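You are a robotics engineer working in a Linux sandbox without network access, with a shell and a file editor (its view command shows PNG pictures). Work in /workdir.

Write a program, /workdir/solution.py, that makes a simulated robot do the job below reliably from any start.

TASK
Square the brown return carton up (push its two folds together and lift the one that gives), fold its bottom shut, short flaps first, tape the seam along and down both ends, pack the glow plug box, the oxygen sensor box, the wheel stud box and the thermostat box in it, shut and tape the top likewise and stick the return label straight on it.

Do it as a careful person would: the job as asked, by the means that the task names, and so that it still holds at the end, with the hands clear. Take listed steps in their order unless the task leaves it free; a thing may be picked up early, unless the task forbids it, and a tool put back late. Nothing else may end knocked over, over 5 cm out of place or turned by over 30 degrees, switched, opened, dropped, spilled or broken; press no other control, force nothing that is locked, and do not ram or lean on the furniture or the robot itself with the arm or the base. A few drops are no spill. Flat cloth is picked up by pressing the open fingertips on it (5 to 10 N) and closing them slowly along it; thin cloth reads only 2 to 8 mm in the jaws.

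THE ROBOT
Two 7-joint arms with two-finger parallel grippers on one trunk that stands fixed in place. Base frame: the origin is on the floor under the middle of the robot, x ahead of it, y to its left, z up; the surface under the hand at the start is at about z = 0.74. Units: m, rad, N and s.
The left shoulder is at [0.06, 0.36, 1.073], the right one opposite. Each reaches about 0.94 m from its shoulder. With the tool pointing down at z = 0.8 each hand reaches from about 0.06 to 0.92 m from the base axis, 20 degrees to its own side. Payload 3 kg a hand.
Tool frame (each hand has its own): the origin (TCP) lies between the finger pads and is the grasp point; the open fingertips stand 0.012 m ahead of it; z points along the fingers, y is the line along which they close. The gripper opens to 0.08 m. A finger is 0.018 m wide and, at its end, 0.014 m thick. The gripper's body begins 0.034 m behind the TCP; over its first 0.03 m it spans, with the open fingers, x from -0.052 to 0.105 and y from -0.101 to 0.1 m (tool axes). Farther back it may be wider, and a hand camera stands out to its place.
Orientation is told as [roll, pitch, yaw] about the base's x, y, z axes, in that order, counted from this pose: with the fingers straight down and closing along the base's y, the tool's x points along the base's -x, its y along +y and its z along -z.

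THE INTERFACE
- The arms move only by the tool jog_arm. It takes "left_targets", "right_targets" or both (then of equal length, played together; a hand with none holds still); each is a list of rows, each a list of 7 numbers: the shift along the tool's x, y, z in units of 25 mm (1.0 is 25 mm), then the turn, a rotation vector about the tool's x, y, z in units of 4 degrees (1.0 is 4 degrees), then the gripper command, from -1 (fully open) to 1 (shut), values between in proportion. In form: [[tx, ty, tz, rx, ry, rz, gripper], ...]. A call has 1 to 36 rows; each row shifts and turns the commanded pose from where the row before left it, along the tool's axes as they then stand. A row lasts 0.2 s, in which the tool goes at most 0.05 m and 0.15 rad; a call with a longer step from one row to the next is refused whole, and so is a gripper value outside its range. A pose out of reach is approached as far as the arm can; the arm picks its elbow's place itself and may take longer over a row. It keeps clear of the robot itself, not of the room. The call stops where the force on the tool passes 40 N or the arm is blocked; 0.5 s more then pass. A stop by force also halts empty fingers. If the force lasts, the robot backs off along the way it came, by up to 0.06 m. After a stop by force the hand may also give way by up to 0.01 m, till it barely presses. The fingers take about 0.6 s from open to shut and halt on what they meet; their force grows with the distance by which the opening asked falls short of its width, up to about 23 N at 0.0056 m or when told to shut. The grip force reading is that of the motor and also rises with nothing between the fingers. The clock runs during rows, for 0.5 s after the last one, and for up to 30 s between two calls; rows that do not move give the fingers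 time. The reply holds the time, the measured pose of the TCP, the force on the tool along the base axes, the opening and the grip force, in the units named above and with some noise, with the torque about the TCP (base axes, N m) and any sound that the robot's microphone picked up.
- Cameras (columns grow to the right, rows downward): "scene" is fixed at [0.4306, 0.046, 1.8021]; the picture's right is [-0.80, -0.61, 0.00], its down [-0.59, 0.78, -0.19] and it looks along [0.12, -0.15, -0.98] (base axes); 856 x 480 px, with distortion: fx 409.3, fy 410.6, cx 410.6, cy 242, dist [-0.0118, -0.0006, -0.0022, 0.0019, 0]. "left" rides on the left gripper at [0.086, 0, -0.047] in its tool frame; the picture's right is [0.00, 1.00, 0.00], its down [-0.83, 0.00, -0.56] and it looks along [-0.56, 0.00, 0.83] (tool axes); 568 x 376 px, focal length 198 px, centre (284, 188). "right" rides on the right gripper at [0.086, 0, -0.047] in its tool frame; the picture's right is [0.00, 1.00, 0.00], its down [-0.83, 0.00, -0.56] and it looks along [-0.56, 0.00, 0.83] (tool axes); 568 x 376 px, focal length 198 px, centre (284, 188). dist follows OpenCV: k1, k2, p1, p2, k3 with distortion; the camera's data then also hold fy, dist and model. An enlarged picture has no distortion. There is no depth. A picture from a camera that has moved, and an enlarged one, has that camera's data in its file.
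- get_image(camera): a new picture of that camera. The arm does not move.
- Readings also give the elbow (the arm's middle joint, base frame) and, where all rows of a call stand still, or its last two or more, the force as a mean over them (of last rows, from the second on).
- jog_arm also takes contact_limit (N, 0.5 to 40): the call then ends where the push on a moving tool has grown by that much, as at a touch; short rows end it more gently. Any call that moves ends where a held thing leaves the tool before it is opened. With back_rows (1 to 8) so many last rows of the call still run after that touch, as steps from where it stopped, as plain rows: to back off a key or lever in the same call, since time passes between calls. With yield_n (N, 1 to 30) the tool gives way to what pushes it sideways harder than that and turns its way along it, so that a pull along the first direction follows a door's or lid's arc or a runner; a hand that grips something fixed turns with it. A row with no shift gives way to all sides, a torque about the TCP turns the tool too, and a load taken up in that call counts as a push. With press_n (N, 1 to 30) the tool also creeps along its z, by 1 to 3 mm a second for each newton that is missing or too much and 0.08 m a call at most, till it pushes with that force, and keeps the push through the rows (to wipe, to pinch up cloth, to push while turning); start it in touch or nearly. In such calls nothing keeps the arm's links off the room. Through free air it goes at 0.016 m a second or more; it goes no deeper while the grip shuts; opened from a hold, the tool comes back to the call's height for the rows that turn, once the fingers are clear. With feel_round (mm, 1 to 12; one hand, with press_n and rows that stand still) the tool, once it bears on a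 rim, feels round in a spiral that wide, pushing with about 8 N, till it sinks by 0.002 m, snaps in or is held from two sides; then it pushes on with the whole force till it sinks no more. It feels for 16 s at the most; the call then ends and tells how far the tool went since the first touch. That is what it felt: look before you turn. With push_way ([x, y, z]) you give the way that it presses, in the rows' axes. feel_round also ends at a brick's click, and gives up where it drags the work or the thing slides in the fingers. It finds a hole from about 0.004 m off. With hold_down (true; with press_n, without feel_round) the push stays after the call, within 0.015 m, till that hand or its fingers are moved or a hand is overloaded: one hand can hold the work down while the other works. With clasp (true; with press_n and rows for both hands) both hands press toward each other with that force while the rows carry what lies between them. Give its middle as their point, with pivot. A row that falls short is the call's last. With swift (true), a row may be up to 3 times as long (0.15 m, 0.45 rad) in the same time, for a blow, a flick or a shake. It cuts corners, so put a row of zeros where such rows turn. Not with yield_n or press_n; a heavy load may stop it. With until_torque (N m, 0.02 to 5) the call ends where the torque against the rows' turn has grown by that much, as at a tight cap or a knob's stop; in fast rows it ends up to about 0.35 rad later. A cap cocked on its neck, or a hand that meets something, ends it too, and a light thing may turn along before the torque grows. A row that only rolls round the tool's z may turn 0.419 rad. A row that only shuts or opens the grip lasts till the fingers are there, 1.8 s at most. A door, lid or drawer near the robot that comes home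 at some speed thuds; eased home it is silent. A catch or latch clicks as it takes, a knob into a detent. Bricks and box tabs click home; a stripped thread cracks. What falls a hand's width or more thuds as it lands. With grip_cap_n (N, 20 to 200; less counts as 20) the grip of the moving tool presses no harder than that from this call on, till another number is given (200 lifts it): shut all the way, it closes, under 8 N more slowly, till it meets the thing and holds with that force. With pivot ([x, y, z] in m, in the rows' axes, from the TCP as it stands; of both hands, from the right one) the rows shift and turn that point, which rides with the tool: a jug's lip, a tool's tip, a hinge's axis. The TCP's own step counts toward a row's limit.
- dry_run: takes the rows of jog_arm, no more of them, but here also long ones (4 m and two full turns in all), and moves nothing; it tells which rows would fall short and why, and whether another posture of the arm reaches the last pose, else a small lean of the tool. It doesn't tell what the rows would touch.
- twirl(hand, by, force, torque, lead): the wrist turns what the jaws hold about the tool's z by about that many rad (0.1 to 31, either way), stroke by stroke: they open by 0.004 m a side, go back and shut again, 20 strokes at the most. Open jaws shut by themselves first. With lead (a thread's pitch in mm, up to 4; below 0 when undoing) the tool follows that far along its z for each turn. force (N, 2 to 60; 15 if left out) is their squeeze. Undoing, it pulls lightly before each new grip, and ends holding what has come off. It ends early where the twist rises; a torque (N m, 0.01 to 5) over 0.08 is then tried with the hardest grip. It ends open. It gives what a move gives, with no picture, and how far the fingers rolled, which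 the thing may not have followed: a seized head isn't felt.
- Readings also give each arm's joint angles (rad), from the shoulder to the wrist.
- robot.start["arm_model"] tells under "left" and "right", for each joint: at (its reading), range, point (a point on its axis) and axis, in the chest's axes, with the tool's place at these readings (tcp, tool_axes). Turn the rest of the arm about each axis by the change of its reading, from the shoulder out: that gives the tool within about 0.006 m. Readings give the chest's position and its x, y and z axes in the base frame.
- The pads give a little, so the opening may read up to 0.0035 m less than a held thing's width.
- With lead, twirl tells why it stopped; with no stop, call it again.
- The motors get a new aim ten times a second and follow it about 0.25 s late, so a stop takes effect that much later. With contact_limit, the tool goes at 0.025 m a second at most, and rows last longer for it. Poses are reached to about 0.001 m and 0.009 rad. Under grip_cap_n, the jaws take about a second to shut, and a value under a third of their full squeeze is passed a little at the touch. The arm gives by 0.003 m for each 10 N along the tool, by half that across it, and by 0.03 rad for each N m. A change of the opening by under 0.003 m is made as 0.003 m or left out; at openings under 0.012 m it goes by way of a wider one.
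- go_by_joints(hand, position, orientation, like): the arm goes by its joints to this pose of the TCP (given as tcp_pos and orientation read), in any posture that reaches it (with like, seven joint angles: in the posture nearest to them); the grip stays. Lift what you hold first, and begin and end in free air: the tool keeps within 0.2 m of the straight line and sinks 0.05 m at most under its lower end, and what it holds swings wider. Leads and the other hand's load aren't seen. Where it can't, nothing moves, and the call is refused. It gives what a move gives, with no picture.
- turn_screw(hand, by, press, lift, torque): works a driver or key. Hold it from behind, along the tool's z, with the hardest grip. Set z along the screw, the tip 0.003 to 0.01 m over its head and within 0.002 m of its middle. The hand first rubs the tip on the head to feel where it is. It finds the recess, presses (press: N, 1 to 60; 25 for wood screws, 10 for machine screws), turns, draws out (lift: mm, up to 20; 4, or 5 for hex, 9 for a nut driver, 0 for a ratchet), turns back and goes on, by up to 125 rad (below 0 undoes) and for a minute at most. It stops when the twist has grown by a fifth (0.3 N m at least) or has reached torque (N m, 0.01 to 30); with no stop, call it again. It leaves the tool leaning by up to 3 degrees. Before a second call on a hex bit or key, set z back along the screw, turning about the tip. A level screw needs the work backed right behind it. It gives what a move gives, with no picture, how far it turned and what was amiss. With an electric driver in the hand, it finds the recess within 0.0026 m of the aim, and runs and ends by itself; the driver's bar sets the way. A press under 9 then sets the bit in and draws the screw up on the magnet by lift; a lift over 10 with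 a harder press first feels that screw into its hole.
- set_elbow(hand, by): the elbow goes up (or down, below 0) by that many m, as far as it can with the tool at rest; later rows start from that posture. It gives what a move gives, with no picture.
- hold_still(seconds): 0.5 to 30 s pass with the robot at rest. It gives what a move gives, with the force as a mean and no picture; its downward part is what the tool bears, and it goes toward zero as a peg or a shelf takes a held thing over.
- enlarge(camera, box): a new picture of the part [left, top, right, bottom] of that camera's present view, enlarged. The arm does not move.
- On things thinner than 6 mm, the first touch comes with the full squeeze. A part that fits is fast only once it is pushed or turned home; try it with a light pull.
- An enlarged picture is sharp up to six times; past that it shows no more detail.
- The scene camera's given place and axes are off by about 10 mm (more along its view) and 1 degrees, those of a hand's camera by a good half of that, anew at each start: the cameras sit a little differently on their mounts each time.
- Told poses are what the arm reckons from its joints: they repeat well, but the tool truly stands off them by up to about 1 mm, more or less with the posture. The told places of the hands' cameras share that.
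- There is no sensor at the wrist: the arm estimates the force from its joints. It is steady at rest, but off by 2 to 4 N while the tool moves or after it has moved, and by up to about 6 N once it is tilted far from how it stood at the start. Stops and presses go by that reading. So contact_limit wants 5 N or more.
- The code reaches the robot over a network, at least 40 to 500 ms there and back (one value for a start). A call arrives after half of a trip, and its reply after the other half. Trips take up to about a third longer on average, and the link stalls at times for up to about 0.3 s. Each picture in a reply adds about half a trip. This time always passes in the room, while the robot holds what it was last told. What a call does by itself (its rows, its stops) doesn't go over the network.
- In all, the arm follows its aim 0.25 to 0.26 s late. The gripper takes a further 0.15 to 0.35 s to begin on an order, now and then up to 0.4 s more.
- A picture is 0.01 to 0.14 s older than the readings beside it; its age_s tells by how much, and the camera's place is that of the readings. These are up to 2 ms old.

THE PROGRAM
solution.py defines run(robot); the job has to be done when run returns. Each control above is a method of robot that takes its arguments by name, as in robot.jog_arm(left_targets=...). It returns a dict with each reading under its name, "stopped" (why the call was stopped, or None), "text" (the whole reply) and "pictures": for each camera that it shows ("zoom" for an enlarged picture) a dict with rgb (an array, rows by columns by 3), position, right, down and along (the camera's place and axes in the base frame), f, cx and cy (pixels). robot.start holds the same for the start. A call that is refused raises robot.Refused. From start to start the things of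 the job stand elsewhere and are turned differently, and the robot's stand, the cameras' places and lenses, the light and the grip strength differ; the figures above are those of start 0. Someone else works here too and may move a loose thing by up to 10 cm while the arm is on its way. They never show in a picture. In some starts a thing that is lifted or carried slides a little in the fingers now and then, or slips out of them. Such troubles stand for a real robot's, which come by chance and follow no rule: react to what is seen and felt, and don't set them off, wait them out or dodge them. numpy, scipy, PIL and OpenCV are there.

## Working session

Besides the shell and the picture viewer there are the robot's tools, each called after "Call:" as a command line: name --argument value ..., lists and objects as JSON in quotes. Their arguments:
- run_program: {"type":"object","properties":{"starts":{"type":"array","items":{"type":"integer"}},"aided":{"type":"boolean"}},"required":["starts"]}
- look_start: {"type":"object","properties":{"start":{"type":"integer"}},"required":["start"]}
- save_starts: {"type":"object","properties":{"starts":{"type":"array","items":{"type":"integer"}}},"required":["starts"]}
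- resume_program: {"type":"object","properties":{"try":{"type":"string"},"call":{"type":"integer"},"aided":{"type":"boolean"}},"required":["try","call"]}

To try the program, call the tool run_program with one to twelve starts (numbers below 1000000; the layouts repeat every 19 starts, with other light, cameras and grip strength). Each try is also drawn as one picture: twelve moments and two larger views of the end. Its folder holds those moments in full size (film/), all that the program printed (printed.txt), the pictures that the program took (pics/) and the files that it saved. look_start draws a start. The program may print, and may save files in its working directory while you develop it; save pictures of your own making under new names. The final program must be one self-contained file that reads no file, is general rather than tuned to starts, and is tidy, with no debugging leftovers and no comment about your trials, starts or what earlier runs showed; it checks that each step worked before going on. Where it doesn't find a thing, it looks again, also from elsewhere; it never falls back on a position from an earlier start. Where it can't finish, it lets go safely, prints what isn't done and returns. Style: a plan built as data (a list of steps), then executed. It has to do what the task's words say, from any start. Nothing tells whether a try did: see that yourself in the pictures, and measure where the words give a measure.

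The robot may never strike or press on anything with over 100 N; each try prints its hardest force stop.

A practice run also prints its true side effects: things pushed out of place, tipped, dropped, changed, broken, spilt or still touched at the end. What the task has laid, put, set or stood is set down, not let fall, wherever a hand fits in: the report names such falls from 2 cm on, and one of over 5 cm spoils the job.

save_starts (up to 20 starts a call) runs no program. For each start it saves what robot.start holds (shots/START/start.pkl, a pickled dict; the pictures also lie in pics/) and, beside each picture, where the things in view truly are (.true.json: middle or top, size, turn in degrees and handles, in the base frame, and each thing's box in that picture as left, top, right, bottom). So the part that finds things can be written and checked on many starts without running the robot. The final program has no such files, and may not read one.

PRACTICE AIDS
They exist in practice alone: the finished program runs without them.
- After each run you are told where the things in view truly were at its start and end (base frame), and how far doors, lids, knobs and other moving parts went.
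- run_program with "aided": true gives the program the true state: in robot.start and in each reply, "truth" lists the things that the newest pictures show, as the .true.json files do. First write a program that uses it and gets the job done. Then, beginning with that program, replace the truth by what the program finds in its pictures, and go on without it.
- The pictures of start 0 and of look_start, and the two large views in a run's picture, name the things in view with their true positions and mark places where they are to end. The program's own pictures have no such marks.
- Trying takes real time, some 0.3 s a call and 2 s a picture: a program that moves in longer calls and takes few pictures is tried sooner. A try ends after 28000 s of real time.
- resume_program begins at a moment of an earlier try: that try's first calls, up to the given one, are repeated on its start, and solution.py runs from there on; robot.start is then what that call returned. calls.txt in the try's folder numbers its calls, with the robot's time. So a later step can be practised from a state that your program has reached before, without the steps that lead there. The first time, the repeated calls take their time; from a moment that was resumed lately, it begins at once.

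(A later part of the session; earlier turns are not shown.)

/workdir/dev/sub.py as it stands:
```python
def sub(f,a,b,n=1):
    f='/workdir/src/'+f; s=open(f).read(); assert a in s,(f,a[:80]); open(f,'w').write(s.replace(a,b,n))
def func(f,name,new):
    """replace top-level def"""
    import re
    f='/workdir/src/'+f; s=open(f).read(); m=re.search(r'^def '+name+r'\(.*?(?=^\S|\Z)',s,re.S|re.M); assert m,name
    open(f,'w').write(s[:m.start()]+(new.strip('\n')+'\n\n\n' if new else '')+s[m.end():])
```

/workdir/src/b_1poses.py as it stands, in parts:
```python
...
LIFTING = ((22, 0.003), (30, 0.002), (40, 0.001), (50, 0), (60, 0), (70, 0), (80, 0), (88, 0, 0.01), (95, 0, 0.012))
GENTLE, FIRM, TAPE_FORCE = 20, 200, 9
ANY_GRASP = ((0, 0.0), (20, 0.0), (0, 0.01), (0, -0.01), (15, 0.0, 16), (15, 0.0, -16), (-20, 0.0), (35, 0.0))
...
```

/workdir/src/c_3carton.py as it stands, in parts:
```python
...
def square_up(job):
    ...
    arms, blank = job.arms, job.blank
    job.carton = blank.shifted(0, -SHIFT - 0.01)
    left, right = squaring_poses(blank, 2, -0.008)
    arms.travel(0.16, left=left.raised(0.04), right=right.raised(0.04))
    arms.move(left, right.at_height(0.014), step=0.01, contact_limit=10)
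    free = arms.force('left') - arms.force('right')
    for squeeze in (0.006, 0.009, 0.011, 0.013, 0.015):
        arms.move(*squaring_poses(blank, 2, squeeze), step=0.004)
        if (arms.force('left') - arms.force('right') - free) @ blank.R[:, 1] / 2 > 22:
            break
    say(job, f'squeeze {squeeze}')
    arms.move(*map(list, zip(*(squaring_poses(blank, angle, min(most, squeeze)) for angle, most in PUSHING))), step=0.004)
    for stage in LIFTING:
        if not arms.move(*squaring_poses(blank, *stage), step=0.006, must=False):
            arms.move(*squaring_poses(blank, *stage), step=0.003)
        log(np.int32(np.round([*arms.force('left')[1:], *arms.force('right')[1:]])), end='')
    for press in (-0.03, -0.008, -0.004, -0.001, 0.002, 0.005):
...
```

```bash
cd /workdir && python3 - <<'E'
exec(open('/workdir/dev/sub.py').read())
sub('c_3carton.py','@ blank.R[:, 1] / 2 > 22:','@ blank.R[:, 1] / 2 > FOLD_FORCE:')
sub('b_1poses.py','GENTLE, FIRM, TAPE_FORCE = 20, 200, 9','GENTLE, FIRM, TAPE_FORCE, FOLD_FORCE = 20, 200, 9, 25')
E
src/F && mkdir -p src/old/v113 && cp src/*.py src/old/v113/ && cp solution.py src/old/v113/solution_final.py
```

```text
undefined set() unused set()
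2118 lines, longest 166
```

Call:
run_program --starts '[297,298,299,300,301,302,303,304,305,306,307,308]'

```text
start 297: the program ran to its end; ended at 1410 s after 827 calls; force stops 0; side effects: none; picture: runs/113_start297/film.png
truly, at the start (base frame, m): brown return carton middle [0.596, -0.26, 0.742], turned -98.0 degrees; glow plug box middle [0.579, 0.056, 0.754], turned -21.0 degrees; brown return carton inside top [0.552, -0.253, 0.828], turned -98.0 degrees; oxygen sensor box middle [0.533, 0.187, 0.762], turned 28.0 degrees; wheel stud box middle [0.679, -0.04, 0.76], turned 98.0 degrees; thermostat box middle [0.667, 0.234, 0.765], turned -20.0 degrees; return label middle [0.792, 0.004, 0.815], turned -116.0 degrees; brown return carton back bottom flap middle [0.479, -0.414, 0.752], turned to 0.0 degrees (shut 90.0, open 0.0); brown return carton back wall middle [0.571, -0.428, 0.752], turned to 178.0 degrees (shut 90.0, open 0.0); brown return carton back top flap middle [0.664, -0.442, 0.752], turned to 0.0 degrees (shut 90.0, open 0.0); brown return carton front bottom flap middle [0.503, -0.246, 0.742], turned to 0.0 degrees (shut 90.0, open 0.0); brown return carton left bottom flap middle [0.512, -0.212, 0.749], turned to 0.0 degrees (shut 90.0, open 0.0); brown return carton left wall middle [0.601, -0.225, 0.749], turned to 2.0 degrees (shut 90.0, open 0.0); brown return carton front top flap middle [0.689, -0.274, 0.742], turned to 0.0 degrees (shut 90.0, open 0.0); brown return carton left top flap middle [0.69, -0.238, 0.749], turned to 0.0 degrees (shut 90.0, open 0.0); red tape gun middle [0.75, -0.6, 0.769], turned 29.0 degrees
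truly, at the end (base frame, m): brown return carton middle [0.656, -0.175, 0.792], turned -83.0 degrees; return label middle [0.528, -0.191, 0.845], turned -172.0 degrees
truly, parts that move: brown return carton back bottom flap turns from 90 (shut) to 0 (open) degrees: 0 at the start, 0 to 90.3 on the way, 90 at the end; brown return carton back wall turns from 90 (shut) to 0 (open) degrees: 178 at the start, 45.9 to 178 on the way, 92.2 at the end; brown return carton back top flap turns from 90 (shut) to 0 (open) degrees: 0 at the start, -94.6 to 90.3 on the way, 90.2 at the end; brown return carton front bottom flap turns from 90 (shut) to 0 (open) degrees: 0 at the start, 0 to 90.3 on the way, 90 at the end; brown return carton left bottom flap turns from 90 (shut) to 0 (open) degrees: 0 at the start, -0.8 to 145.5 on the way, 89.7 at the end; brown return carton left wall turns from 90 (shut) to 0 (open) degrees: 2 at the start, 2 to 134.1 on the way, 87.8 at the end; brown return carton front top flap turns from 90 (shut) to 0 (open) degrees: 0 at the start, -74.1 to 90.3 on the way, 90.1 at the end; brown return carton left top flap turns from 90 (shut) to 0 (open) degrees: 0 at the start, -82.4 to 102.7 on the way, 89.9 at the end
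tape the top: a move was cut short: stopped in row 14 (right hand): the held thing left the tool; the commanded pose is now the measured one
The carton is packed, taped and labelled.

start 298: the program ran to its end; ended at 1323 s after 711 calls; force stops 0; side effects: none; picture: runs/113_start298/film.png
truly, at the start (base frame, m): brown return carton middle [0.702, -0.158, 0.742], turned -113.0 degrees; glow plug box middle [0.691, 0.306, 0.754], turned -58.0 degrees; brown return carton inside top [0.66, -0.141, 0.828], turned -113.0 degrees; oxygen sensor box middle [0.644, 0.052, 0.762], turned 179.0 degrees; wheel stud box middle [0.585, 0.16, 0.76], turned -109.0 degrees; thermostat box middle [0.715, 0.186, 0.765], turned -84.0 degrees; return label middle [0.851, 0.106, 0.815], turned -86.0 degrees; brown return carton back wall middle [0.637, -0.315, 0.752], turned to 178.0 degrees (shut 90.0, open 0.0); brown return carton back bottom flap middle [0.55, -0.279, 0.752], turned to 0.0 degrees (shut 90.0, open 0.0); brown return carton back top flap middle [0.723, -0.351, 0.752], turned to 0.0 degrees (shut 90.0, open 0.0); brown return carton front bottom flap middle [0.615, -0.122, 0.742], turned to 0.0 degrees (shut 90.0, open 0.0); brown return carton left wall middle [0.715, -0.125, 0.749], turned to 2.0 degrees (shut 90.0, open 0.0); brown return carton front top flap middle [0.788, -0.194, 0.742], turned to 0.0 degrees (shut 90.0, open 0.0); brown return carton left bottom flap middle [0.632, -0.091, 0.749], turned to 0.0 degrees (shut 90.0, open 0.0); brown return carton left top flap middle [0.798, -0.16, 0.749], turned to 0.0 degrees (shut 90.0, open 0.0); red tape gun middle [0.698, -0.565, 0.769], turned -17.0 degrees
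truly, at the end (base frame, m): brown return carton middle [0.71, -0.148, 0.792], turned -82.0 degrees; return label middle [0.583, -0.164, 0.845], turned -172.0 degrees
truly, parts that move: brown return carton back wall turns from 90 (shut) to 0 (open) degrees: 178 at the start, 45.7 to 178 on the way, 92.2 at the end; brown return carton back bottom flap turns from 90 (shut) to 0 (open) degrees: 0 at the start, 0 to 90.3 on the way, 90 at the end; brown return carton back top flap turns from 90 (shut) to 0 (open) degrees: 0 at the start, -94.1 to 90.3 on the way, 90.2 at the end; brown return carton front bottom flap turns from 90 (shut) to 0 (open) degrees: 0 at the start, 0 to 90.3 on the way, 90 at the end; brown return carton left wall turns from 90 (shut) to 0 (open) degrees: 2 at the start, 2 to 134.3 on the way, 87.8 at the end; brown return carton front top flap turns from 90 (shut) to 0 (open) degrees: 0 at the start, -74.7 to 90.3 on the way, 90.1 at the end; brown return carton left bottom flap turns from 90 (shut) to 0 (open) degrees: 0 at the start, -1.1 to 146.1 on the way, 89.7 at the end; brown return carton left top flap turns from 90 (shut) to 0 (open) degrees: 0 at the start, -82.2 to 102.1 on the way, 89.9 at the end
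The carton is packed, taped and labelled.

start 299: the program ran to its end; ended at 2049 s after 1008 calls; force stops 0; side effects: none; picture: runs/113_start299/film.png
truly, at the start (base frame, m): brown return carton middle [0.567, -0.111, 0.742], turned -81.0 degrees; glow plug box middle [0.603, 0.12, 0.754], turned -102.0 degrees; brown return carton inside top [0.523, -0.118, 0.828], turned -81.0 degrees; oxygen sensor box middle [0.524, 0.293, 0.762], turned -149.0 degrees; wheel stud box middle [0.646, 0.28, 0.76], turned -98.0 degrees; thermostat box middle [0.512, 0.183, 0.765], turned 178.0 degrees; return label middle [0.737, 0.144, 0.815], turned -100.0 degrees; brown return carton back wall middle [0.594, -0.279, 0.752], turned to 178.0 degrees (shut 90.0, open 0.0); brown return carton back top flap middle [0.687, -0.264, 0.752], turned to 0.0 degrees (shut 90.0, open 0.0); brown return carton back bottom flap middle [0.501, -0.294, 0.752], turned to 0.0 degrees (shut 90.0, open 0.0); brown return carton front top flap middle [0.66, -0.097, 0.742], turned to 0.0 degrees (shut 90.0, open 0.0); brown return carton left wall middle [0.562, -0.077, 0.749], turned to 2.0 degrees (shut 90.0, open 0.0); brown return carton left top flap middle [0.651, -0.062, 0.749], turned to 0.0 degrees (shut 90.0, open 0.0); red tape gun middle [0.691, -0.468, 0.769], turned 24.0 degrees; brown return carton front bottom flap middle [0.475, -0.126, 0.742], turned to 0.0 degrees (shut 90.0, open 0.0); brown return carton left bottom flap middle [0.473, -0.091, 0.749], turned to 0.0 degrees (shut 90.0, open 0.0)
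truly, at the end (base frame, m): brown return carton middle [0.663, -0.19, 0.792], turned -84.0 degrees; return label middle [0.533, -0.202, 0.845], turned -174.0 degrees
truly, parts that move: brown return carton back wall turns from 90 (shut) to 0 (open) degrees: 178 at the start, 45.6 to 178 on the way, 91.6 at the end; brown return carton back top flap turns from 90 (shut) to 0 (open) degrees: 0 at the start, -93.3 to 90.3 on the way, 90.1 at the end; brown return carton back bottom flap turns from 90 (shut) to 0 (open) degrees: 0 at the start, 0 to 90.3 on the way, 90 at the end; brown return carton front top flap turns from 90 (shut) to 0 (open) degrees: 0 at the start, -75.6 to 90.3 on the way, 90.1 at the end; brown return carton left wall turns from 90 (shut) to 0 (open) degrees: 2 at the start, 2 to 134.4 on the way, 88.4 at the end; brown return carton left top flap turns from 90 (shut) to 0 (open) degrees: 0 at the start, -81.8 to 102.5 on the way, 89.9 at the end; brown return carton front bottom flap turns from 90 (shut) to 0 (open) degrees: 0 at the start, 0 to 90.3 on the way, 90 at the end; brown return carton left bottom flap turns from 90 (shut) to 0 (open) degrees: 0 at the start, -0.9 to 143.4 on the way, 89.7 at the end
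pack the oxygen sensor box: a move was cut short: stopped in row 1 (left hand): the held thing left the tool; the commanded pose is now the measured one
pack the oxygen sensor box: a move was cut short: stopped in row 17 (left hand): the held thing left the tool; the commanded pose is now the measured one
pack the thermostat box: a move was cut short: stopped in row 24 (left hand): the held thing left the tool; the commanded pose is now the measured one
tape the top: a move was cut short: stopped in row 18 (right hand): the held thing left the tool; the commanded pose is now the measured one
The carton is packed, taped and labelled.

start 300: the program ran to its end; ended at 1326 s after 769 calls; force stops 0; side effects: none; picture: runs/113_start300/film.png
truly, at the start (base frame, m): brown return carton middle [0.563, -0.284, 0.742], turned -77.0 degrees; glow plug box middle [0.519, -0.042, 0.754], turned -88.0 degrees; brown return carton inside top [0.52, -0.295, 0.828], turned -77.0 degrees; oxygen sensor box middle [0.62, -0.094, 0.762], turned -2.0 degrees; wheel stud box middle [0.536, 0.118, 0.76], turned -141.0 degrees; thermostat box middle [0.668, -0.004, 0.765], turned 104.0 degrees; return label middle [0.783, 0.01, 0.815], turned -99.0 degrees; brown return carton left bottom flap middle [0.468, -0.271, 0.749], turned to 0.0 degrees (shut 90.0, open 0.0); brown return carton front bottom flap middle [0.472, -0.306, 0.742], turned to 0.0 degrees (shut 90.0, open 0.0); brown return carton left wall middle [0.555, -0.25, 0.749], turned to 2.0 degrees (shut 90.0, open 0.0); brown return carton back bottom flap middle [0.511, -0.471, 0.752], turned to 0.0 degrees (shut 90.0, open 0.0); brown return carton back wall middle [0.603, -0.449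, 0.752], turned to 178.0 degrees (shut 90.0, open 0.0); brown return carton left top flap middle [0.643, -0.229, 0.749], turned to 0.0 degrees (shut 90.0, open 0.0); brown return carton front top flap middle [0.655, -0.262, 0.742], turned to 0.0 degrees (shut 90.0, open 0.0); brown return carton back top flap middle [0.694, -0.428, 0.752], turned to 0.0 degrees (shut 90.0, open 0.0); label feeder middle [0.808, 0.006, 0.777], turned -99.0 degrees
truly, at the end (base frame, m): brown return carton middle [0.657, -0.184, 0.792], turned -83.0 degrees; return label middle [0.528, -0.199, 0.845], turned -173.0 degrees
truly, parts that move: brown return carton left bottom flap turns from 90 (shut) to 0 (open) degrees: 0 at the start, -0.5 to 146.6 on the way, 89.7 at the end; brown return carton front bottom flap turns from 90 (shut) to 0 (open) degrees: 0 at the start, 0 to 90.3 on the way, 90 at the end; brown return carton left wall turns from 90 (shut) to 0 (open) degrees: 2 at the start, 2 to 133.5 on the way, 87.8 at the end; brown return carton back bottom flap turns from 90 (shut) to 0 (open) degrees: 0 at the start, 0 to 90.3 on the way, 90 at the end; brown return carton back wall turns from 90 (shut) to 0 (open) degrees: 178 at the start, 46.5 to 178 on the way, 92.2 at the end; brown return carton left top flap turns from 90 (shut) to 0 (open) degrees: 0 at the start, -82.4 to 100.8 on the way, 89.9 at the end; brown return carton front top flap turns from 90 (shut) to 0 (open) degrees: 0 at the start, -74.8 to 90.3 on the way, 90.2 at the end; brown return carton back top flap turns from 90 (shut) to 0 (open) degrees: 0 at the start, -93.6 to 90.3 on the way, 90.2 at the end
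pack the glow plug box: the fingers did not get a proper hold
The carton is packed, taped and labelled.

start 301: the program ran to its end; ended at 1305 s after 785 calls; force stops 0; side effects: none; picture: runs/113_start301/film.png
truly, at the start (base frame, m): brown return carton middle [0.597, -0.182, 0.742], turned -89.0 degrees; glow plug box middle [0.622, 0.156, 0.754], turned -122.0 degrees; brown return carton inside top [0.552, -0.183, 0.828], turned -89.0 degrees; oxygen sensor box middle [0.657, 0.015, 0.762], turned -176.0 degrees; wheel stud box middle [0.697, 0.277, 0.76], turned -57.0 degrees; thermostat box middle [0.534, 0.049, 0.765], turned 1.0 degrees; return label middle [0.771, 0.076, 0.815], turned -74.0 degrees; brown return carton back wall middle [0.6, -0.352, 0.752], turned to 178.0 degrees (shut 90.0, open 0.0); brown return carton back bottom flap middle [0.507, -0.354, 0.752], turned to 0.0 degrees (shut 90.0, open 0.0); brown return carton front bottom flap middle [0.503, -0.184, 0.742], turned to 0.0 degrees (shut 90.0, open 0.0); brown return carton left wall middle [0.596, -0.147, 0.749], turned to 2.0 degrees (shut 90.0, open 0.0); brown return carton left bottom flap middle [0.506, -0.149, 0.749], turned to 0.0 degrees (shut 90.0, open 0.0); brown return carton back top flap middle [0.694, -0.35, 0.752], turned to 0.0 degrees (shut 90.0, open 0.0); brown return carton front top flap middle [0.691, -0.18, 0.742], turned to 0.0 degrees (shut 90.0, open 0.0); brown return carton left top flap middle [0.686, -0.145, 0.749], turned to 0.0 degrees (shut 90.0, open 0.0); label feeder middle [0.796, 0.083, 0.777], turned -74.0 degrees
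truly, at the end (base frame, m): brown return carton middle [0.661, -0.197, 0.792], turned -81.0 degrees; return label middle [0.535, -0.216, 0.845], turned -170.0 degrees
truly, parts that move: brown return carton back wall turns from 90 (shut) to 0 (open) degrees: 178 at the start, 45.6 to 178 on the way, 91.4 at the end; brown return carton back bottom flap turns from 90 (shut) to 0 (open) degrees: 0 at the start, 0 to 90.3 on the way, 90 at the end; brown return carton front bottom flap turns from 90 (shut) to 0 (open) degrees: 0 at the start, 0 to 90.3 on the way, 90 at the end; brown return carton left wall turns from 90 (shut) to 0 (open) degrees: 2 at the start, 2 to 134.4 on the way, 88.6 at the end; brown return carton left bottom flap turns from 90 (shut) to 0 (open) degrees: 0 at the start, -1.6 to 142.6 on the way, 89.7 at the end; brown return carton back top flap turns from 90 (shut) to 0 (open) degrees: 0 at the start, -94.1 to 90.3 on the way, 90.2 at the end; brown return carton front top flap turns from 90 (shut) to 0 (open) degrees: 0 at the start, -74.3 to 90.3 on the way, 90.1 at the end; brown return carton left top flap turns from 90 (shut) to 0 (open) degrees: 0 at the start, -81.6 to 98.8 on the way, 89.9 at the end
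square the carton up: a move was cut short: stopped in row 4 (left hand): the held thing left the tool; the commanded pose is now the measured one
The carton is packed, taped and labelled.

start 302: the program ran to its end; ended at 1245 s after 842 calls; force stops 0; side effects: none; picture: runs/113_start302/film.png
truly, at the start (base frame, m): brown return carton middle [0.579, -0.255, 0.742], turned -66.0 degrees; glow plug box middle [0.691, 0.201, 0.754], turned 16.0 degrees; brown return carton inside top [0.538, -0.273, 0.828], turned -66.0 degrees; oxygen sensor box middle [0.645, -0.014, 0.762], turned 30.0 degrees; wheel stud box middle [0.556, 0.102, 0.76], turned -56.0 degrees; thermostat box middle [0.699, 0.107, 0.765], turned 90.0 degrees; return label middle [0.823, 0.013, 0.815], turned -105.0 degrees; brown return carton left bottom flap middle [0.482, -0.26, 0.749], turned to 0.0 degrees (shut 90.0, open 0.0); brown return carton front bottom flap middle [0.493, -0.293, 0.742], turned to 0.0 degrees (shut 90.0, open 0.0); brown return carton left wall middle [0.564, -0.223, 0.749], turned to 2.0 degrees (shut 90.0, open 0.0); brown return carton back bottom flap middle [0.563, -0.448, 0.752], turned to 0.0 degrees (shut 90.0, open 0.0); brown return carton back wall middle [0.649, -0.409, 0.752], turned to 178.0 degrees (shut 90.0, open 0.0); label feeder middle [0.848, 0.006, 0.777], turned -105.0 degrees; brown return carton left top flap middle [0.646, -0.186, 0.749], turned to 0.0 degrees (shut 90.0, open 0.0); brown return carton front top flap middle [0.664, -0.216, 0.742], turned to 0.0 degrees (shut 90.0, open 0.0); brown return carton back top flap middle [0.734, -0.371, 0.752], turned to 0.0 degrees (shut 90.0, open 0.0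)
truly, at the end (base frame, m): brown return carton middle [0.494, -0.212, 0.876], turned -80.0 degrees; glow plug box middle [0.691, 0.201, 0.754], turned 16.0 degrees; brown return carton inside top [0.58, -0.197, 0.921], turned -80.0 degrees; oxygen sensor box middle [0.515, 0.181, 0.762], turned 30.0 degrees; wheel stud box middle [0.556, 0.102, 0.76], turned -56.0 degrees; thermostat box middle [0.699, 0.107, 0.765], turned 90.0 degrees; return label middle [0.823, 0.013, 0.815], turned -105.0 degrees; brown return carton right bottom flap middle [0.595, -0.277, 0.923], turned to 90.2 degrees (shut 90.0, open 0.0); brown return carton right wall middle [0.602, -0.319, 0.876], turned to 88.3 degrees (shut 90.0, open 0.0); brown return carton front bottom flap middle [0.537, -0.205, 0.927], turned to 90.2 degrees (shut 90.0, open 0.0)
truly, parts that move: brown return carton left bottom flap turns from 90 (shut) to 0 (open) degrees: 0 at the start, -1 to 143.6 on the way, 90 at the end; brown return carton front bottom flap turns from 90 (shut) to 0 (open) degrees: 0 at the start, 0 to 90.3 on the way, 90.2 at the end; brown return carton left wall turns from 90 (shut) to 0 (open) degrees: 2 at the start, 2 to 134.5 on the way, 88.3 at the end; brown return carton back bottom flap turns from 90 (shut) to 0 (open) degrees: 0 at the start, 0 to 90.3 on the way, 90.3 at the end; brown return carton back wall turns from 90 (shut) to 0 (open) degrees: 178 at the start, 45.5 to 178 on the way, 91.7 at the end; brown return carton left top flap turns from 90 (shut) to 0 (open) degrees: 0 at the start, 0 to 0 on the way, 0 at the end; brown return carton front top flap turns from 90 (shut) to 0 (open) degrees: 0 at the start, -0.1 to 1 on the way, 0.4 at the end; brown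 return carton back top flap turns from 90 (shut) to 0 (open) degrees: 0 at the start, 0 to 1.8 on the way, 1.1 at the end
tape the bottom: a move was cut short: stopped in row 18 (right hand): the held thing left the tool; the commanded pose is now the measured one
tape the bottom: a move was cut short: stopped in row 9 (right hand): the held thing left the tool; the commanded pose is now the measured one
tape the bottom: a move was cut short: stopped in row 9 (right hand): the held thing left the tool; the commanded pose is now the measured one
tape the bottom: a move was cut short: stopped in row 4 (right hand): the held thing left the tool; the commanded pose is now the measured one
tape the bottom: a move was cut short: stopped in row 4 (right hand): the held thing left the tool; the commanded pose is now the measured one
tape the bottom: the carton does not have the shape that it should
tape the bottom: the carton does not have the shape that it should
tape the bottom: the carton does not have the shape that it should
tape the bottom: the carton does not have the shape that it should
tape the bottom: the carton does not have the shape that it should
Not done: tape the bottom; lay the carton on its side; stand it on its bottom; open the top wide; pack the glow plug box; pack the oxygen sensor box; pack the wheel stud box; pack the thermostat box; fold the short top flaps; fold the far top flap; fold the near top flap; tape the top; stick the label on

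start 303: the program ran to its end; ended at 1191 s after 733 calls; force stops 0; side effects: none; picture: runs/113_start303/film.png
truly, at the start (base frame, m): brown return carton middle [0.715, -0.202, 0.742], turned -88.0 degrees; glow plug box middle [0.56, -0.023, 0.754], turned 100.0 degrees; brown return carton inside top [0.671, -0.203, 0.828], turned -88.0 degrees; oxygen sensor box middle [0.707, 0.001, 0.762], turned -104.0 degrees; wheel stud box middle [0.623, 0.236, 0.76], turned -153.0 degrees; thermostat box middle [0.721, 0.183, 0.765], turned -163.0 degrees; return label middle [0.829, 0.089, 0.815], turned -117.0 degrees; brown return carton back bottom flap middle [0.626, -0.374, 0.752], turned to 0.0 degrees (shut 90.0, open 0.0); brown return carton front bottom flap middle [0.622, -0.204, 0.742], turned to 0.0 degrees (shut 90.0, open 0.0); brown return carton left bottom flap middle [0.625, -0.169, 0.749], turned to 0.0 degrees (shut 90.0, open 0.0); label feeder middle [0.852, 0.077, 0.777], turned -117.0 degrees; brown return carton back wall middle [0.72, -0.372, 0.752], turned to 178.0 degrees (shut 90.0, open 0.0); brown return carton left wall middle [0.714, -0.167, 0.749], turned to 2.0 degrees (shut 90.0, open 0.0)
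truly, at the end (base frame, m): brown return carton middle [0.707, -0.145, 0.792], turned -83.0 degrees; return label middle [0.578, -0.161, 0.845], turned -172.0 degrees
truly, parts that move: brown return carton back bottom flap turns from 90 (shut) to 0 (open) degrees: 0 at the start, 0 to 90.3 on the way, 90 at the end; brown return carton front bottom flap turns from 90 (shut) to 0 (open) degrees: 0 at the start, 0 to 90.3 on the way, 90 at the end; brown return carton left bottom flap turns from 90 (shut) to 0 (open) degrees: 0 at the start, -1.2 to 145.6 on the way, 89.7 at the end; brown return carton back wall turns from 90 (shut) to 0 (open) degrees: 178 at the start, 45.9 to 178 on the way, 91.7 at the end; brown return carton left wall turns from 90 (shut) to 0 (open) degrees: 2 at the start, 2 to 134.1 on the way, 88.3 at the end; brown return carton back top flap turns from 90 (shut) to 0 (open) degrees: 0 at the start, -93.8 to 90.3 on the way, 90.2 at the end; brown return carton left top flap turns from 90 (shut) to 0 (open) degrees: 0 at the start, -83.4 to 102.1 on the way, 89.9 at the end; brown return carton front top flap turns from 90 (shut) to 0 (open) degrees: 0 at the start, -73.3 to 90.3 on the way, 90.2 at the end
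The carton is packed, taped and labelled.

start 304: the program ran to its end; ended at 1405 s after 770 calls; force stops 0; side effects: none; picture: runs/113_start304/film.png
truly, at the start (base frame, m): brown return carton middle [0.6, -0.165, 0.742], turned -90.0 degrees; glow plug box middle [0.655, 0.221, 0.754], turned 79.0 degrees; brown return carton inside top [0.555, -0.165, 0.828], turned -90.0 degrees; oxygen sensor box middle [0.597, 0.029, 0.762], turned 47.0 degrees; wheel stud box middle [0.492, 0.152, 0.76], turned 50.0 degrees; thermostat box middle [0.486, 0.035, 0.765], turned 131.0 degrees; return label middle [0.705, 0.095, 0.815], turned -90.0 degrees; brown return carton back bottom flap middle [0.506, -0.335, 0.752], turned to 0.0 degrees (shut 90.0, open 0.0); brown return carton back wall middle [0.6, -0.335, 0.752], turned to 178.0 degrees (shut 90.0, open 0.0); brown return carton front bottom flap middle [0.506, -0.165, 0.742], turned to 0.0 degrees (shut 90.0, open 0.0); brown return carton left bottom flap middle [0.51, -0.13, 0.749], turned to 0.0 degrees (shut 90.0, open 0.0); brown return carton left wall middle [0.6, -0.13, 0.749], turned to 2.0 degrees (shut 90.0, open 0.0); brown return carton back top flap middle [0.694, -0.335, 0.752], turned to 0.0 degrees (shut 90.0, open 0.0); label feeder middle [0.731, 0.095, 0.777], turned -90.0 degrees; brown return carton front top flap middle [0.694, -0.165, 0.742], turned to 0.0 degrees (shut 90.0, open 0.0); brown return carton left top flap middle [0.69, -0.13, 0.749], turned to 0.0 degrees (shut 90.0, open 0.0)
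truly, at the end (base frame, m): brown return carton middle [0.65, -0.208, 0.792], turned -82.0 degrees; return label middle [0.522, -0.224, 0.845], turned -171.0 degrees; brown return carton right top flap middle [0.574, -0.301, 0.839], turned to 89.9 degrees (shut 90.0, open 0.0); brown return carton back top flap middle [0.522, -0.233, 0.843], turned to 90.1 degrees (shut 90.0, open 0.0); brown return carton right wall middle [0.582, -0.344, 0.792], turned to 87.8 degrees (shut 90.0, open 0.0)
truly, parts that move: brown return carton back bottom flap turns from 90 (shut) to 0 (open) degrees: 0 at the start, 0 to 90.3 on the way, 90 at the end; brown return carton back wall turns from 90 (shut) to 0 (open) degrees: 178 at the start, 45.3 to 178 on the way, 92.2 at the end; brown return carton front bottom flap turns from 90 (shut) to 0 (open) degrees: 0 at the start, 0 to 90.3 on the way, 90 at the end; brown return carton left bottom flap turns from 90 (shut) to 0 (open) degrees: 0 at the start, -1.4 to 146 on the way, 89.7 at the end; brown return carton left wall turns from 90 (shut) to 0 (open) degrees: 2 at the start, 2 to 134.7 on the way, 87.8 at the end; brown return carton back top flap turns from 90 (shut) to 0 (open) degrees: 0 at the start, -93.4 to 90.3 on the way, 90.1 at the end; brown return carton front top flap turns from 90 (shut) to 0 (open) degrees: 0 at the start, -74.6 to 90.3 on the way, 90.1 at the end; brown return carton left top flap turns from 90 (shut) to 0 (open) degrees: 0 at the start, -82.1 to 101.9 on the way, 89.9 at the end
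pack the oxygen sensor box: a move was cut short: stopped in row 4 (left hand): the held thing left the tool; the commanded pose is now the measured one
The carton is packed, taped and labelled.

start 305: the program ran to its end; ended at 1776 s after 823 calls; force stops 0; side effects: none; picture: runs/113_start305/film.png
truly, at the start (base frame, m): brown return carton middle [0.7, -0.065, 0.742], turned -90.0 degrees; glow plug box middle [0.552, 0.184, 0.754], turned 175.0 degrees; brown return carton inside top [0.655, -0.065, 0.828], turned -90.0 degrees; oxygen sensor box middle [0.688, 0.144, 0.762], turned -120.0 degrees; wheel stud box middle [0.594, 0.322, 0.76], turned -155.0 degrees; thermostat box middle [0.68, 0.349, 0.765], turned -151.0 degrees; return label middle [0.805, 0.195, 0.815], turned -90.0 degrees; brown return carton back bottom flap middle [0.606, -0.235, 0.752], turned to 0.0 degrees (shut 90.0, open 0.0); brown return carton back wall middle [0.7, -0.235, 0.752], turned to 178.0 degrees (shut 90.0, open 0.0); brown return carton front bottom flap middle [0.606, -0.065, 0.742], turned to 0.0 degrees (shut 90.0, open 0.0); brown return carton left bottom flap middle [0.61, -0.03, 0.749], turned to 0.0 degrees (shut 90.0, open 0.0); brown return carton left wall middle [0.7, -0.03, 0.749], turned to 2.0 degrees (shut 90.0, open 0.0); brown return carton back top flap middle [0.794, -0.235, 0.752], turned to 0.0 degrees (shut 90.0, open 0.0); brown return carton front top flap middle [0.794, -0.065, 0.742], turned to 0.0 degrees (shut 90.0, open 0.0); brown return carton left top flap middle [0.79, -0.03, 0.749], turned to 0.0 degrees (shut 90.0, open 0.0); label feeder middle [0.831, 0.195, 0.777], turned -90.0 degrees
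truly, at the end (base frame, m): brown return carton middle [0.718, -0.155, 0.792], turned -83.0 degrees; return label middle [0.591, -0.169, 0.845], turned -173.0 degrees
truly, parts that move: brown return carton back bottom flap turns from 90 (shut) to 0 (open) degrees: 0 at the start, 0 to 90.3 on the way, 90 at the end; brown return carton back wall turns from 90 (shut) to 0 (open) degrees: 178 at the start, 46.7 to 178 on the way, 91.9 at the end; brown return carton front bottom flap turns from 90 (shut) to 0 (open) degrees: 0 at the start, 0 to 90.3 on the way, 90 at the end; brown return carton left bottom flap turns from 90 (shut) to 0 (open) degrees: 0 at the start, -1.1 to 143.1 on the way, 89.7 at the end; brown return carton left wall turns from 90 (shut) to 0 (open) degrees: 2 at the start, 2 to 133.3 on the way, 88.1 at the end; brown return carton back top flap turns from 90 (shut) to 0 (open) degrees: 0 at the start, -94.3 to 90.3 on the way, 90.1 at the end; brown return carton front top flap turns from 90 (shut) to 0 (open) degrees: 0 at the start, -75 to 90.3 on the way, 90.1 at the end; brown return carton left top flap turns from 90 (shut) to 0 (open) degrees: 0 at the start, -82.4 to 101.2 on the way, 89.9 at the end
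pack the glow plug box: the fingers did not get a proper hold
pack the oxygen sensor box: a move was cut short: stopped in row 4 (left hand): the held thing left the tool; the commanded pose is now the measured one
The carton is packed, taped and labelled.

start 306: the program ran to its end; ended at 1304 s after 716 calls; force stops 0; side effects: none; picture: runs/113_start306/film.png
truly, at the start (base frame, m): brown return carton middle [0.501, -0.104, 0.742], turned -84.0 degrees; glow plug box middle [0.536, 0.109, 0.754], turned -47.0 degrees; brown return carton inside top [0.456, -0.109, 0.828], turned -84.0 degrees; oxygen sensor box middle [0.714, 0.286, 0.762], turned 155.0 degrees; wheel stud box middle [0.445, 0.316, 0.76], turned 45.0 degrees; thermostat box middle [0.596, 0.247, 0.765], turned -112.0 degrees; return label middle [0.69, 0.112, 0.815], turned -97.0 degrees; brown return carton back wall middle [0.519, -0.273, 0.752], turned to 178.0 degrees (shut 90.0, open 0.0); label feeder middle [0.716, 0.109, 0.777], turned -97.0 degrees; brown return carton back top flap middle [0.612, -0.263, 0.752], turned to 0.0 degrees (shut 90.0, open 0.0); brown return carton back bottom flap middle [0.426, -0.283, 0.752], turned to 0.0 degrees (shut 90.0, open 0.0); brown return carton left wall middle [0.497, -0.069, 0.749], turned to 2.0 degrees (shut 90.0, open 0.0); brown return carton front top flap middle [0.594, -0.094, 0.742], turned to 0.0 degrees (shut 90.0, open 0.0); brown return carton front bottom flap middle [0.407, -0.115, 0.742], turned to 0.0 degrees (shut 90.0, open 0.0); brown return carton left top flap middle [0.586, -0.06, 0.749], turned to 0.0 degrees (shut 90.0, open 0.0); brown return carton left bottom flap middle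 [0.407, -0.079, 0.749], turned to 0.0 degrees (shut 90.0, open 0.0)
truly, at the end (base frame, m): brown return carton middle [0.668, -0.2, 0.792], turned -82.0 degrees; return label middle [0.54, -0.216, 0.845], turned -173.0 degrees
truly, parts that move: brown return carton back wall turns from 90 (shut) to 0 (open) degrees: 178 at the start, 46.1 to 178 on the way, 92.2 at the end; brown return carton back top flap turns from 90 (shut) to 0 (open) degrees: 0 at the start, -93.9 to 90.3 on the way, 90.2 at the end; brown return carton back bottom flap turns from 90 (shut) to 0 (open) degrees: 0 at the start, 0 to 90.3 on the way, 90 at the end; brown return carton left wall turns from 90 (shut) to 0 (open) degrees: 2 at the start, 2 to 133.9 on the way, 87.8 at the end; brown return carton front top flap turns from 90 (shut) to 0 (open) degrees: 0 at the start, -75 to 90.3 on the way, 90.1 at the end; brown return carton front bottom flap turns from 90 (shut) to 0 (open) degrees: 0 at the start, 0 to 90.3 on the way, 90 at the end; brown return carton left top flap turns from 90 (shut) to 0 (open) degrees: 0 at the start, -82.3 to 103.2 on the way, 89.9 at the end; brown return carton left bottom flap turns from 90 (shut) to 0 (open) degrees: 0 at the start, -0.8 to 144.3 on the way, 89.7 at the end
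The carton is packed, taped and labelled.

start 307: the program ran to its end; ended at 1267 s after 749 calls; force stops 0; side effects: none; picture: runs/113_start307/film.png
truly, at the start (base frame, m): brown return carton middle [0.626, -0.242, 0.742], turned -102.0 degrees; glow plug box middle [0.566, 0.254, 0.754], turned -81.0 degrees; brown return carton inside top [0.582, -0.233, 0.828], turned -102.0 degrees; oxygen sensor box middle [0.479, 0.053, 0.762], turned -77.0 degrees; wheel stud box middle [0.653, 0.225, 0.76], turned 23.0 degrees; thermostat box middle [0.46, -0.106, 0.765], turned -2.0 degrees; return label middle [0.638, 0.034, 0.815], turned -74.0 degrees; label feeder middle [0.663, 0.042, 0.777], turned -74.0 degrees; brown return carton left bottom flap middle [0.545, -0.189, 0.749], turned to 0.0 degrees (shut 90.0, open 0.0); brown return carton front bottom flap middle [0.534, -0.223, 0.742], turned to 0.0 degrees (shut 90.0, open 0.0); brown return carton back bottom flap middle [0.498, -0.389, 0.752], turned to 0.0 degrees (shut 90.0, open 0.0); brown return carton left wall middle [0.633, -0.208, 0.749], turned to 2.0 degrees (shut 90.0, open 0.0); brown return carton back wall middle [0.59, -0.408, 0.752], turned to 178.0 degrees (shut 90.0, open 0.0); water pump box middle [1.01, 0.22, 0.805], turned -85.0 degrees; brown return carton left top flap middle [0.721, -0.227, 0.749], turned to 0.0 degrees (shut 90.0, open 0.0); brown return carton front top flap middle [0.717, -0.262, 0.742], turned to 0.0 degrees (shut 90.0, open 0.0)
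truly, at the end (base frame, m): brown return carton middle [0.643, -0.187, 0.792], turned -81.0 degrees; return label middle [0.516, -0.204, 0.845], turned -171.0 degrees; brown return carton right top flap middle [0.569, -0.279, 0.839], turned to 89.9 degrees (shut 90.0, open 0.0)
truly, parts that move: brown return carton left bottom flap turns from 90 (shut) to 0 (open) degrees: 0 at the start, -1.1 to 147.3 on the way, 89.7 at the end; brown return carton front bottom flap turns from 90 (shut) to 0 (open) degrees: 0 at the start, 0 to 90.3 on the way, 90 at the end; brown return carton back bottom flap turns from 90 (shut) to 0 (open) degrees: 0 at the start, 0 to 90.3 on the way, 90 at the end; brown return carton left wall turns from 90 (shut) to 0 (open) degrees: 2 at the start, 2 to 134.4 on the way, 89.5 at the end; brown return carton back wall turns from 90 (shut) to 0 (open) degrees: 178 at the start, 45.6 to 178 on the way, 90.5 at the end; brown return carton left top flap turns from 90 (shut) to 0 (open) degrees: 0 at the start, -82.3 to 101.8 on the way, 89.9 at the end; brown return carton front top flap turns from 90 (shut) to 0 (open) degrees: 0 at the start, -75.1 to 90.3 on the way, 90.2 at the end; brown return carton back top flap turns from 90 (shut) to 0 (open) degrees: 0 at the start, -92.9 to 90.3 on the way, 90.2 at the end
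The carton is packed, taped and labelled.

start 308: the program ran to its end; ended at 1619 s after 882 calls; force stops 0; side effects: none; picture: runs/113_start308/film.png
truly, at the start (base frame, m): brown return carton middle [0.552, -0.264, 0.742], turned -87.0 degrees; glow plug box middle [0.521, 0.25, 0.754], turned -32.0 degrees; brown return carton inside top [0.507, -0.266, 0.828], turned -87.0 degrees; oxygen sensor box middle [0.6, 0.103, 0.762], turned 95.0 degrees; wheel stud box middle [0.697, 0.169, 0.76], turned 36.0 degrees; thermostat box middle [0.586, -0.064, 0.765], turned -24.0 degrees; return label middle [0.722, 0.003, 0.815], turned -74.0 degrees; brown return carton back wall middle [0.56, -0.433, 0.752], turned to 178.0 degrees (shut 90.0, open 0.0); label feeder middle [0.747, 0.01, 0.777], turned -74.0 degrees; brown return carton back top flap middle [0.653, -0.429, 0.752], turned to 0.0 degrees (shut 90.0, open 0.0); brown return carton back bottom flap middle [0.466, -0.438, 0.752], turned to 0.0 degrees (shut 90.0, open 0.0); brown return carton left wall middle [0.55, -0.229, 0.749], turned to 2.0 degrees (shut 90.0, open 0.0); brown return carton front top flap middle [0.645, -0.259, 0.742], turned to 0.0 degrees (shut 90.0, open 0.0); brown return carton front bottom flap middle [0.458, -0.268, 0.742], turned to 0.0 degrees (shut 90.0, open 0.0); brown return carton left top flap middle [0.64, -0.224, 0.749], turned to 0.0 degrees (shut 90.0, open 0.0); brown return carton left bottom flap middle [0.46, -0.233, 0.749], turned to 0.0 degrees (shut 90.0, open 0.0)
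truly, at the end (base frame, m): brown return carton middle [0.665, -0.224, 0.792], turned -85.0 degrees; return label middle [0.537, -0.233, 0.845], turned -176.0 degrees; brown return carton right top flap middle [0.584, -0.312, 0.839], turned to 89.9 degrees (shut 90.0, open 0.0); brown return carton right wall middle [0.589, -0.355, 0.792], turned to 88.2 degrees (shut 90.0, open 0.0); brown return carton back top flap middle [0.536, -0.24, 0.843], turned to 90.2 degrees (shut 90.0, open 0.0)
truly, parts that move: brown return carton back wall turns from 90 (shut) to 0 (open) degrees: 178 at the start, 45.4 to 178 on the way, 91.8 at the end; brown return carton back top flap turns from 90 (shut) to 0 (open) degrees: 0 at the start, -94.4 to 90.3 on the way, 90.2 at the end; brown return carton back bottom flap turns from 90 (shut) to 0 (open) degrees: 0 at the start, 0 to 90.3 on the way, 90 at the end; brown return carton left wall turns from 90 (shut) to 0 (open) degrees: 2 at the start, 2 to 134.6 on the way, 88.2 at the end; brown return carton front top flap turns from 90 (shut) to 0 (open) degrees: 0 at the start, -77.5 to 90.3 on the way, 90.1 at the end; brown return carton front bottom flap turns from 90 (shut) to 0 (open) degrees: 0 at the start, 0 to 90.3 on the way, 90 at the end; brown return carton left top flap turns from 90 (shut) to 0 (open) degrees: 0 at the start, -83.4 to 101.7 on the way, 89.9 at the end; brown return carton left bottom flap turns from 90 (shut) to 0 (open) degrees: 0 at the start, -1.3 to 144.2 on the way, 89.7 at the end
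tape the bottom: a move was cut short: stopped in row 5 (right hand): the held thing left the tool; the commanded pose is now the measured one
open the top wide: a move was cut short: stopped in row 9 (left hand): the force on the tool changed by as much as was asked; the commanded pose now lies on the row's line, as far along as the tool got
The carton is packed, taped and labelled.
```

```bash
cd /workdir && dev/END 113
```

```text
(no output)
```

View /tmp/end.png

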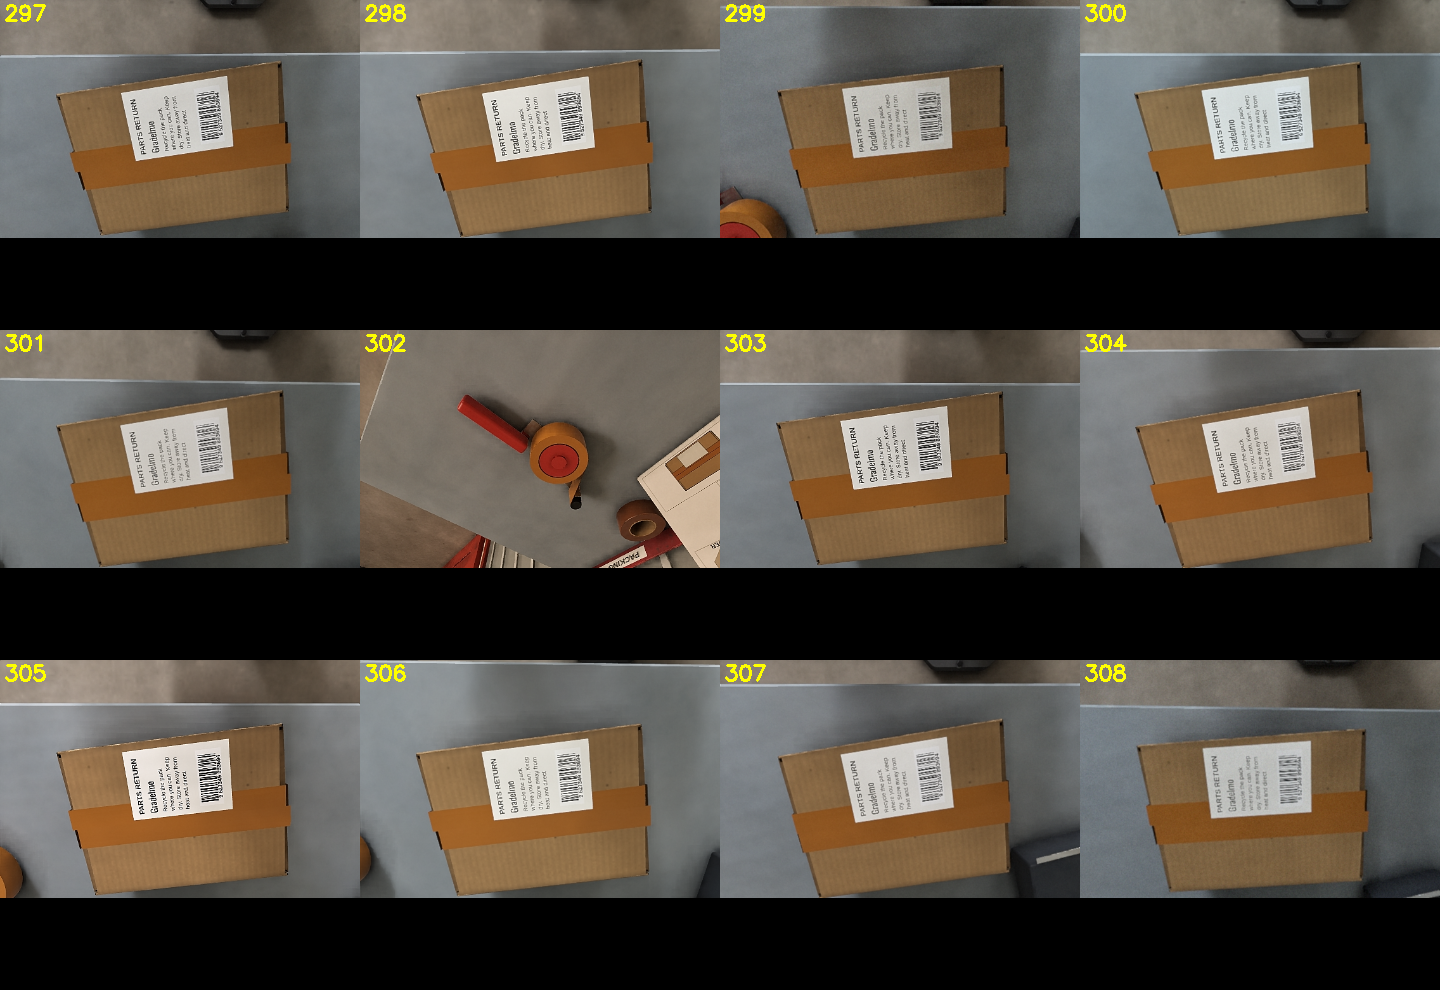

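```bash
cd /workdir && ls runs/113_start302 && cat runs/113_start302/printed.txt | head -40 && ls runs/113_start302/pics | tail -30 && cmp solution.py src/old/v113/solution_final.py && echo same
```

```text
calls.txt
film
film.png
pics
printed.txt
solution.py
tape the bottom: a move was cut short: stopped in row 18 (right hand): the held thing left the tool; the commanded pose is now the measured one
tape the bottom: a move was cut short: stopped in row 9 (right hand): the held thing left the tool; the commanded pose is now the measured one
tape the bottom: a move was cut short: stopped in row 9 (right hand): the held thing left the tool; the commanded pose is now the measured one
tape the bottom: a move was cut short: stopped in row 4 (right hand): the held thing left the tool; the commanded pose is now the measured one
tape the bottom: a move was cut short: stopped in row 4 (right hand): the held thing left the tool; the commanded pose is now the measured one
tape the bottom: the carton does not have the shape that it should
tape the bottom: the carton does not have the shape that it should
tape the bottom: the carton does not have the shape that it should
tape the bottom: the carton does not have the shape that it should
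tape the bottom: the carton does not have the shape that it should
Not done: tape the bottom; lay the carton on its side; stand it on its bottom; open the top wide; pack the glow plug box; pack the oxygen sensor box; pack the wheel stud box; pack the thermostat box; fold the short top flaps; fold the far top flap; fold the near top flap; tape the top; stick the label on
825_right.json
825_right.png
828_right.json
828_right.png
832_right.json
832_right.png
845_right.json
845_right.png
848_right.json
848_right.png
851_right.json
851_right.png
854_right.json
854_right.png
867_right.json
867_right.png
870_right.json
870_right.png
873_right.json
873_right.png
874_left.json
874_left.png
882_right.json
882_right.png
885_right.json
885_right.png
888_right.json
888_right.png
891_right.json
891_right.png
same
```

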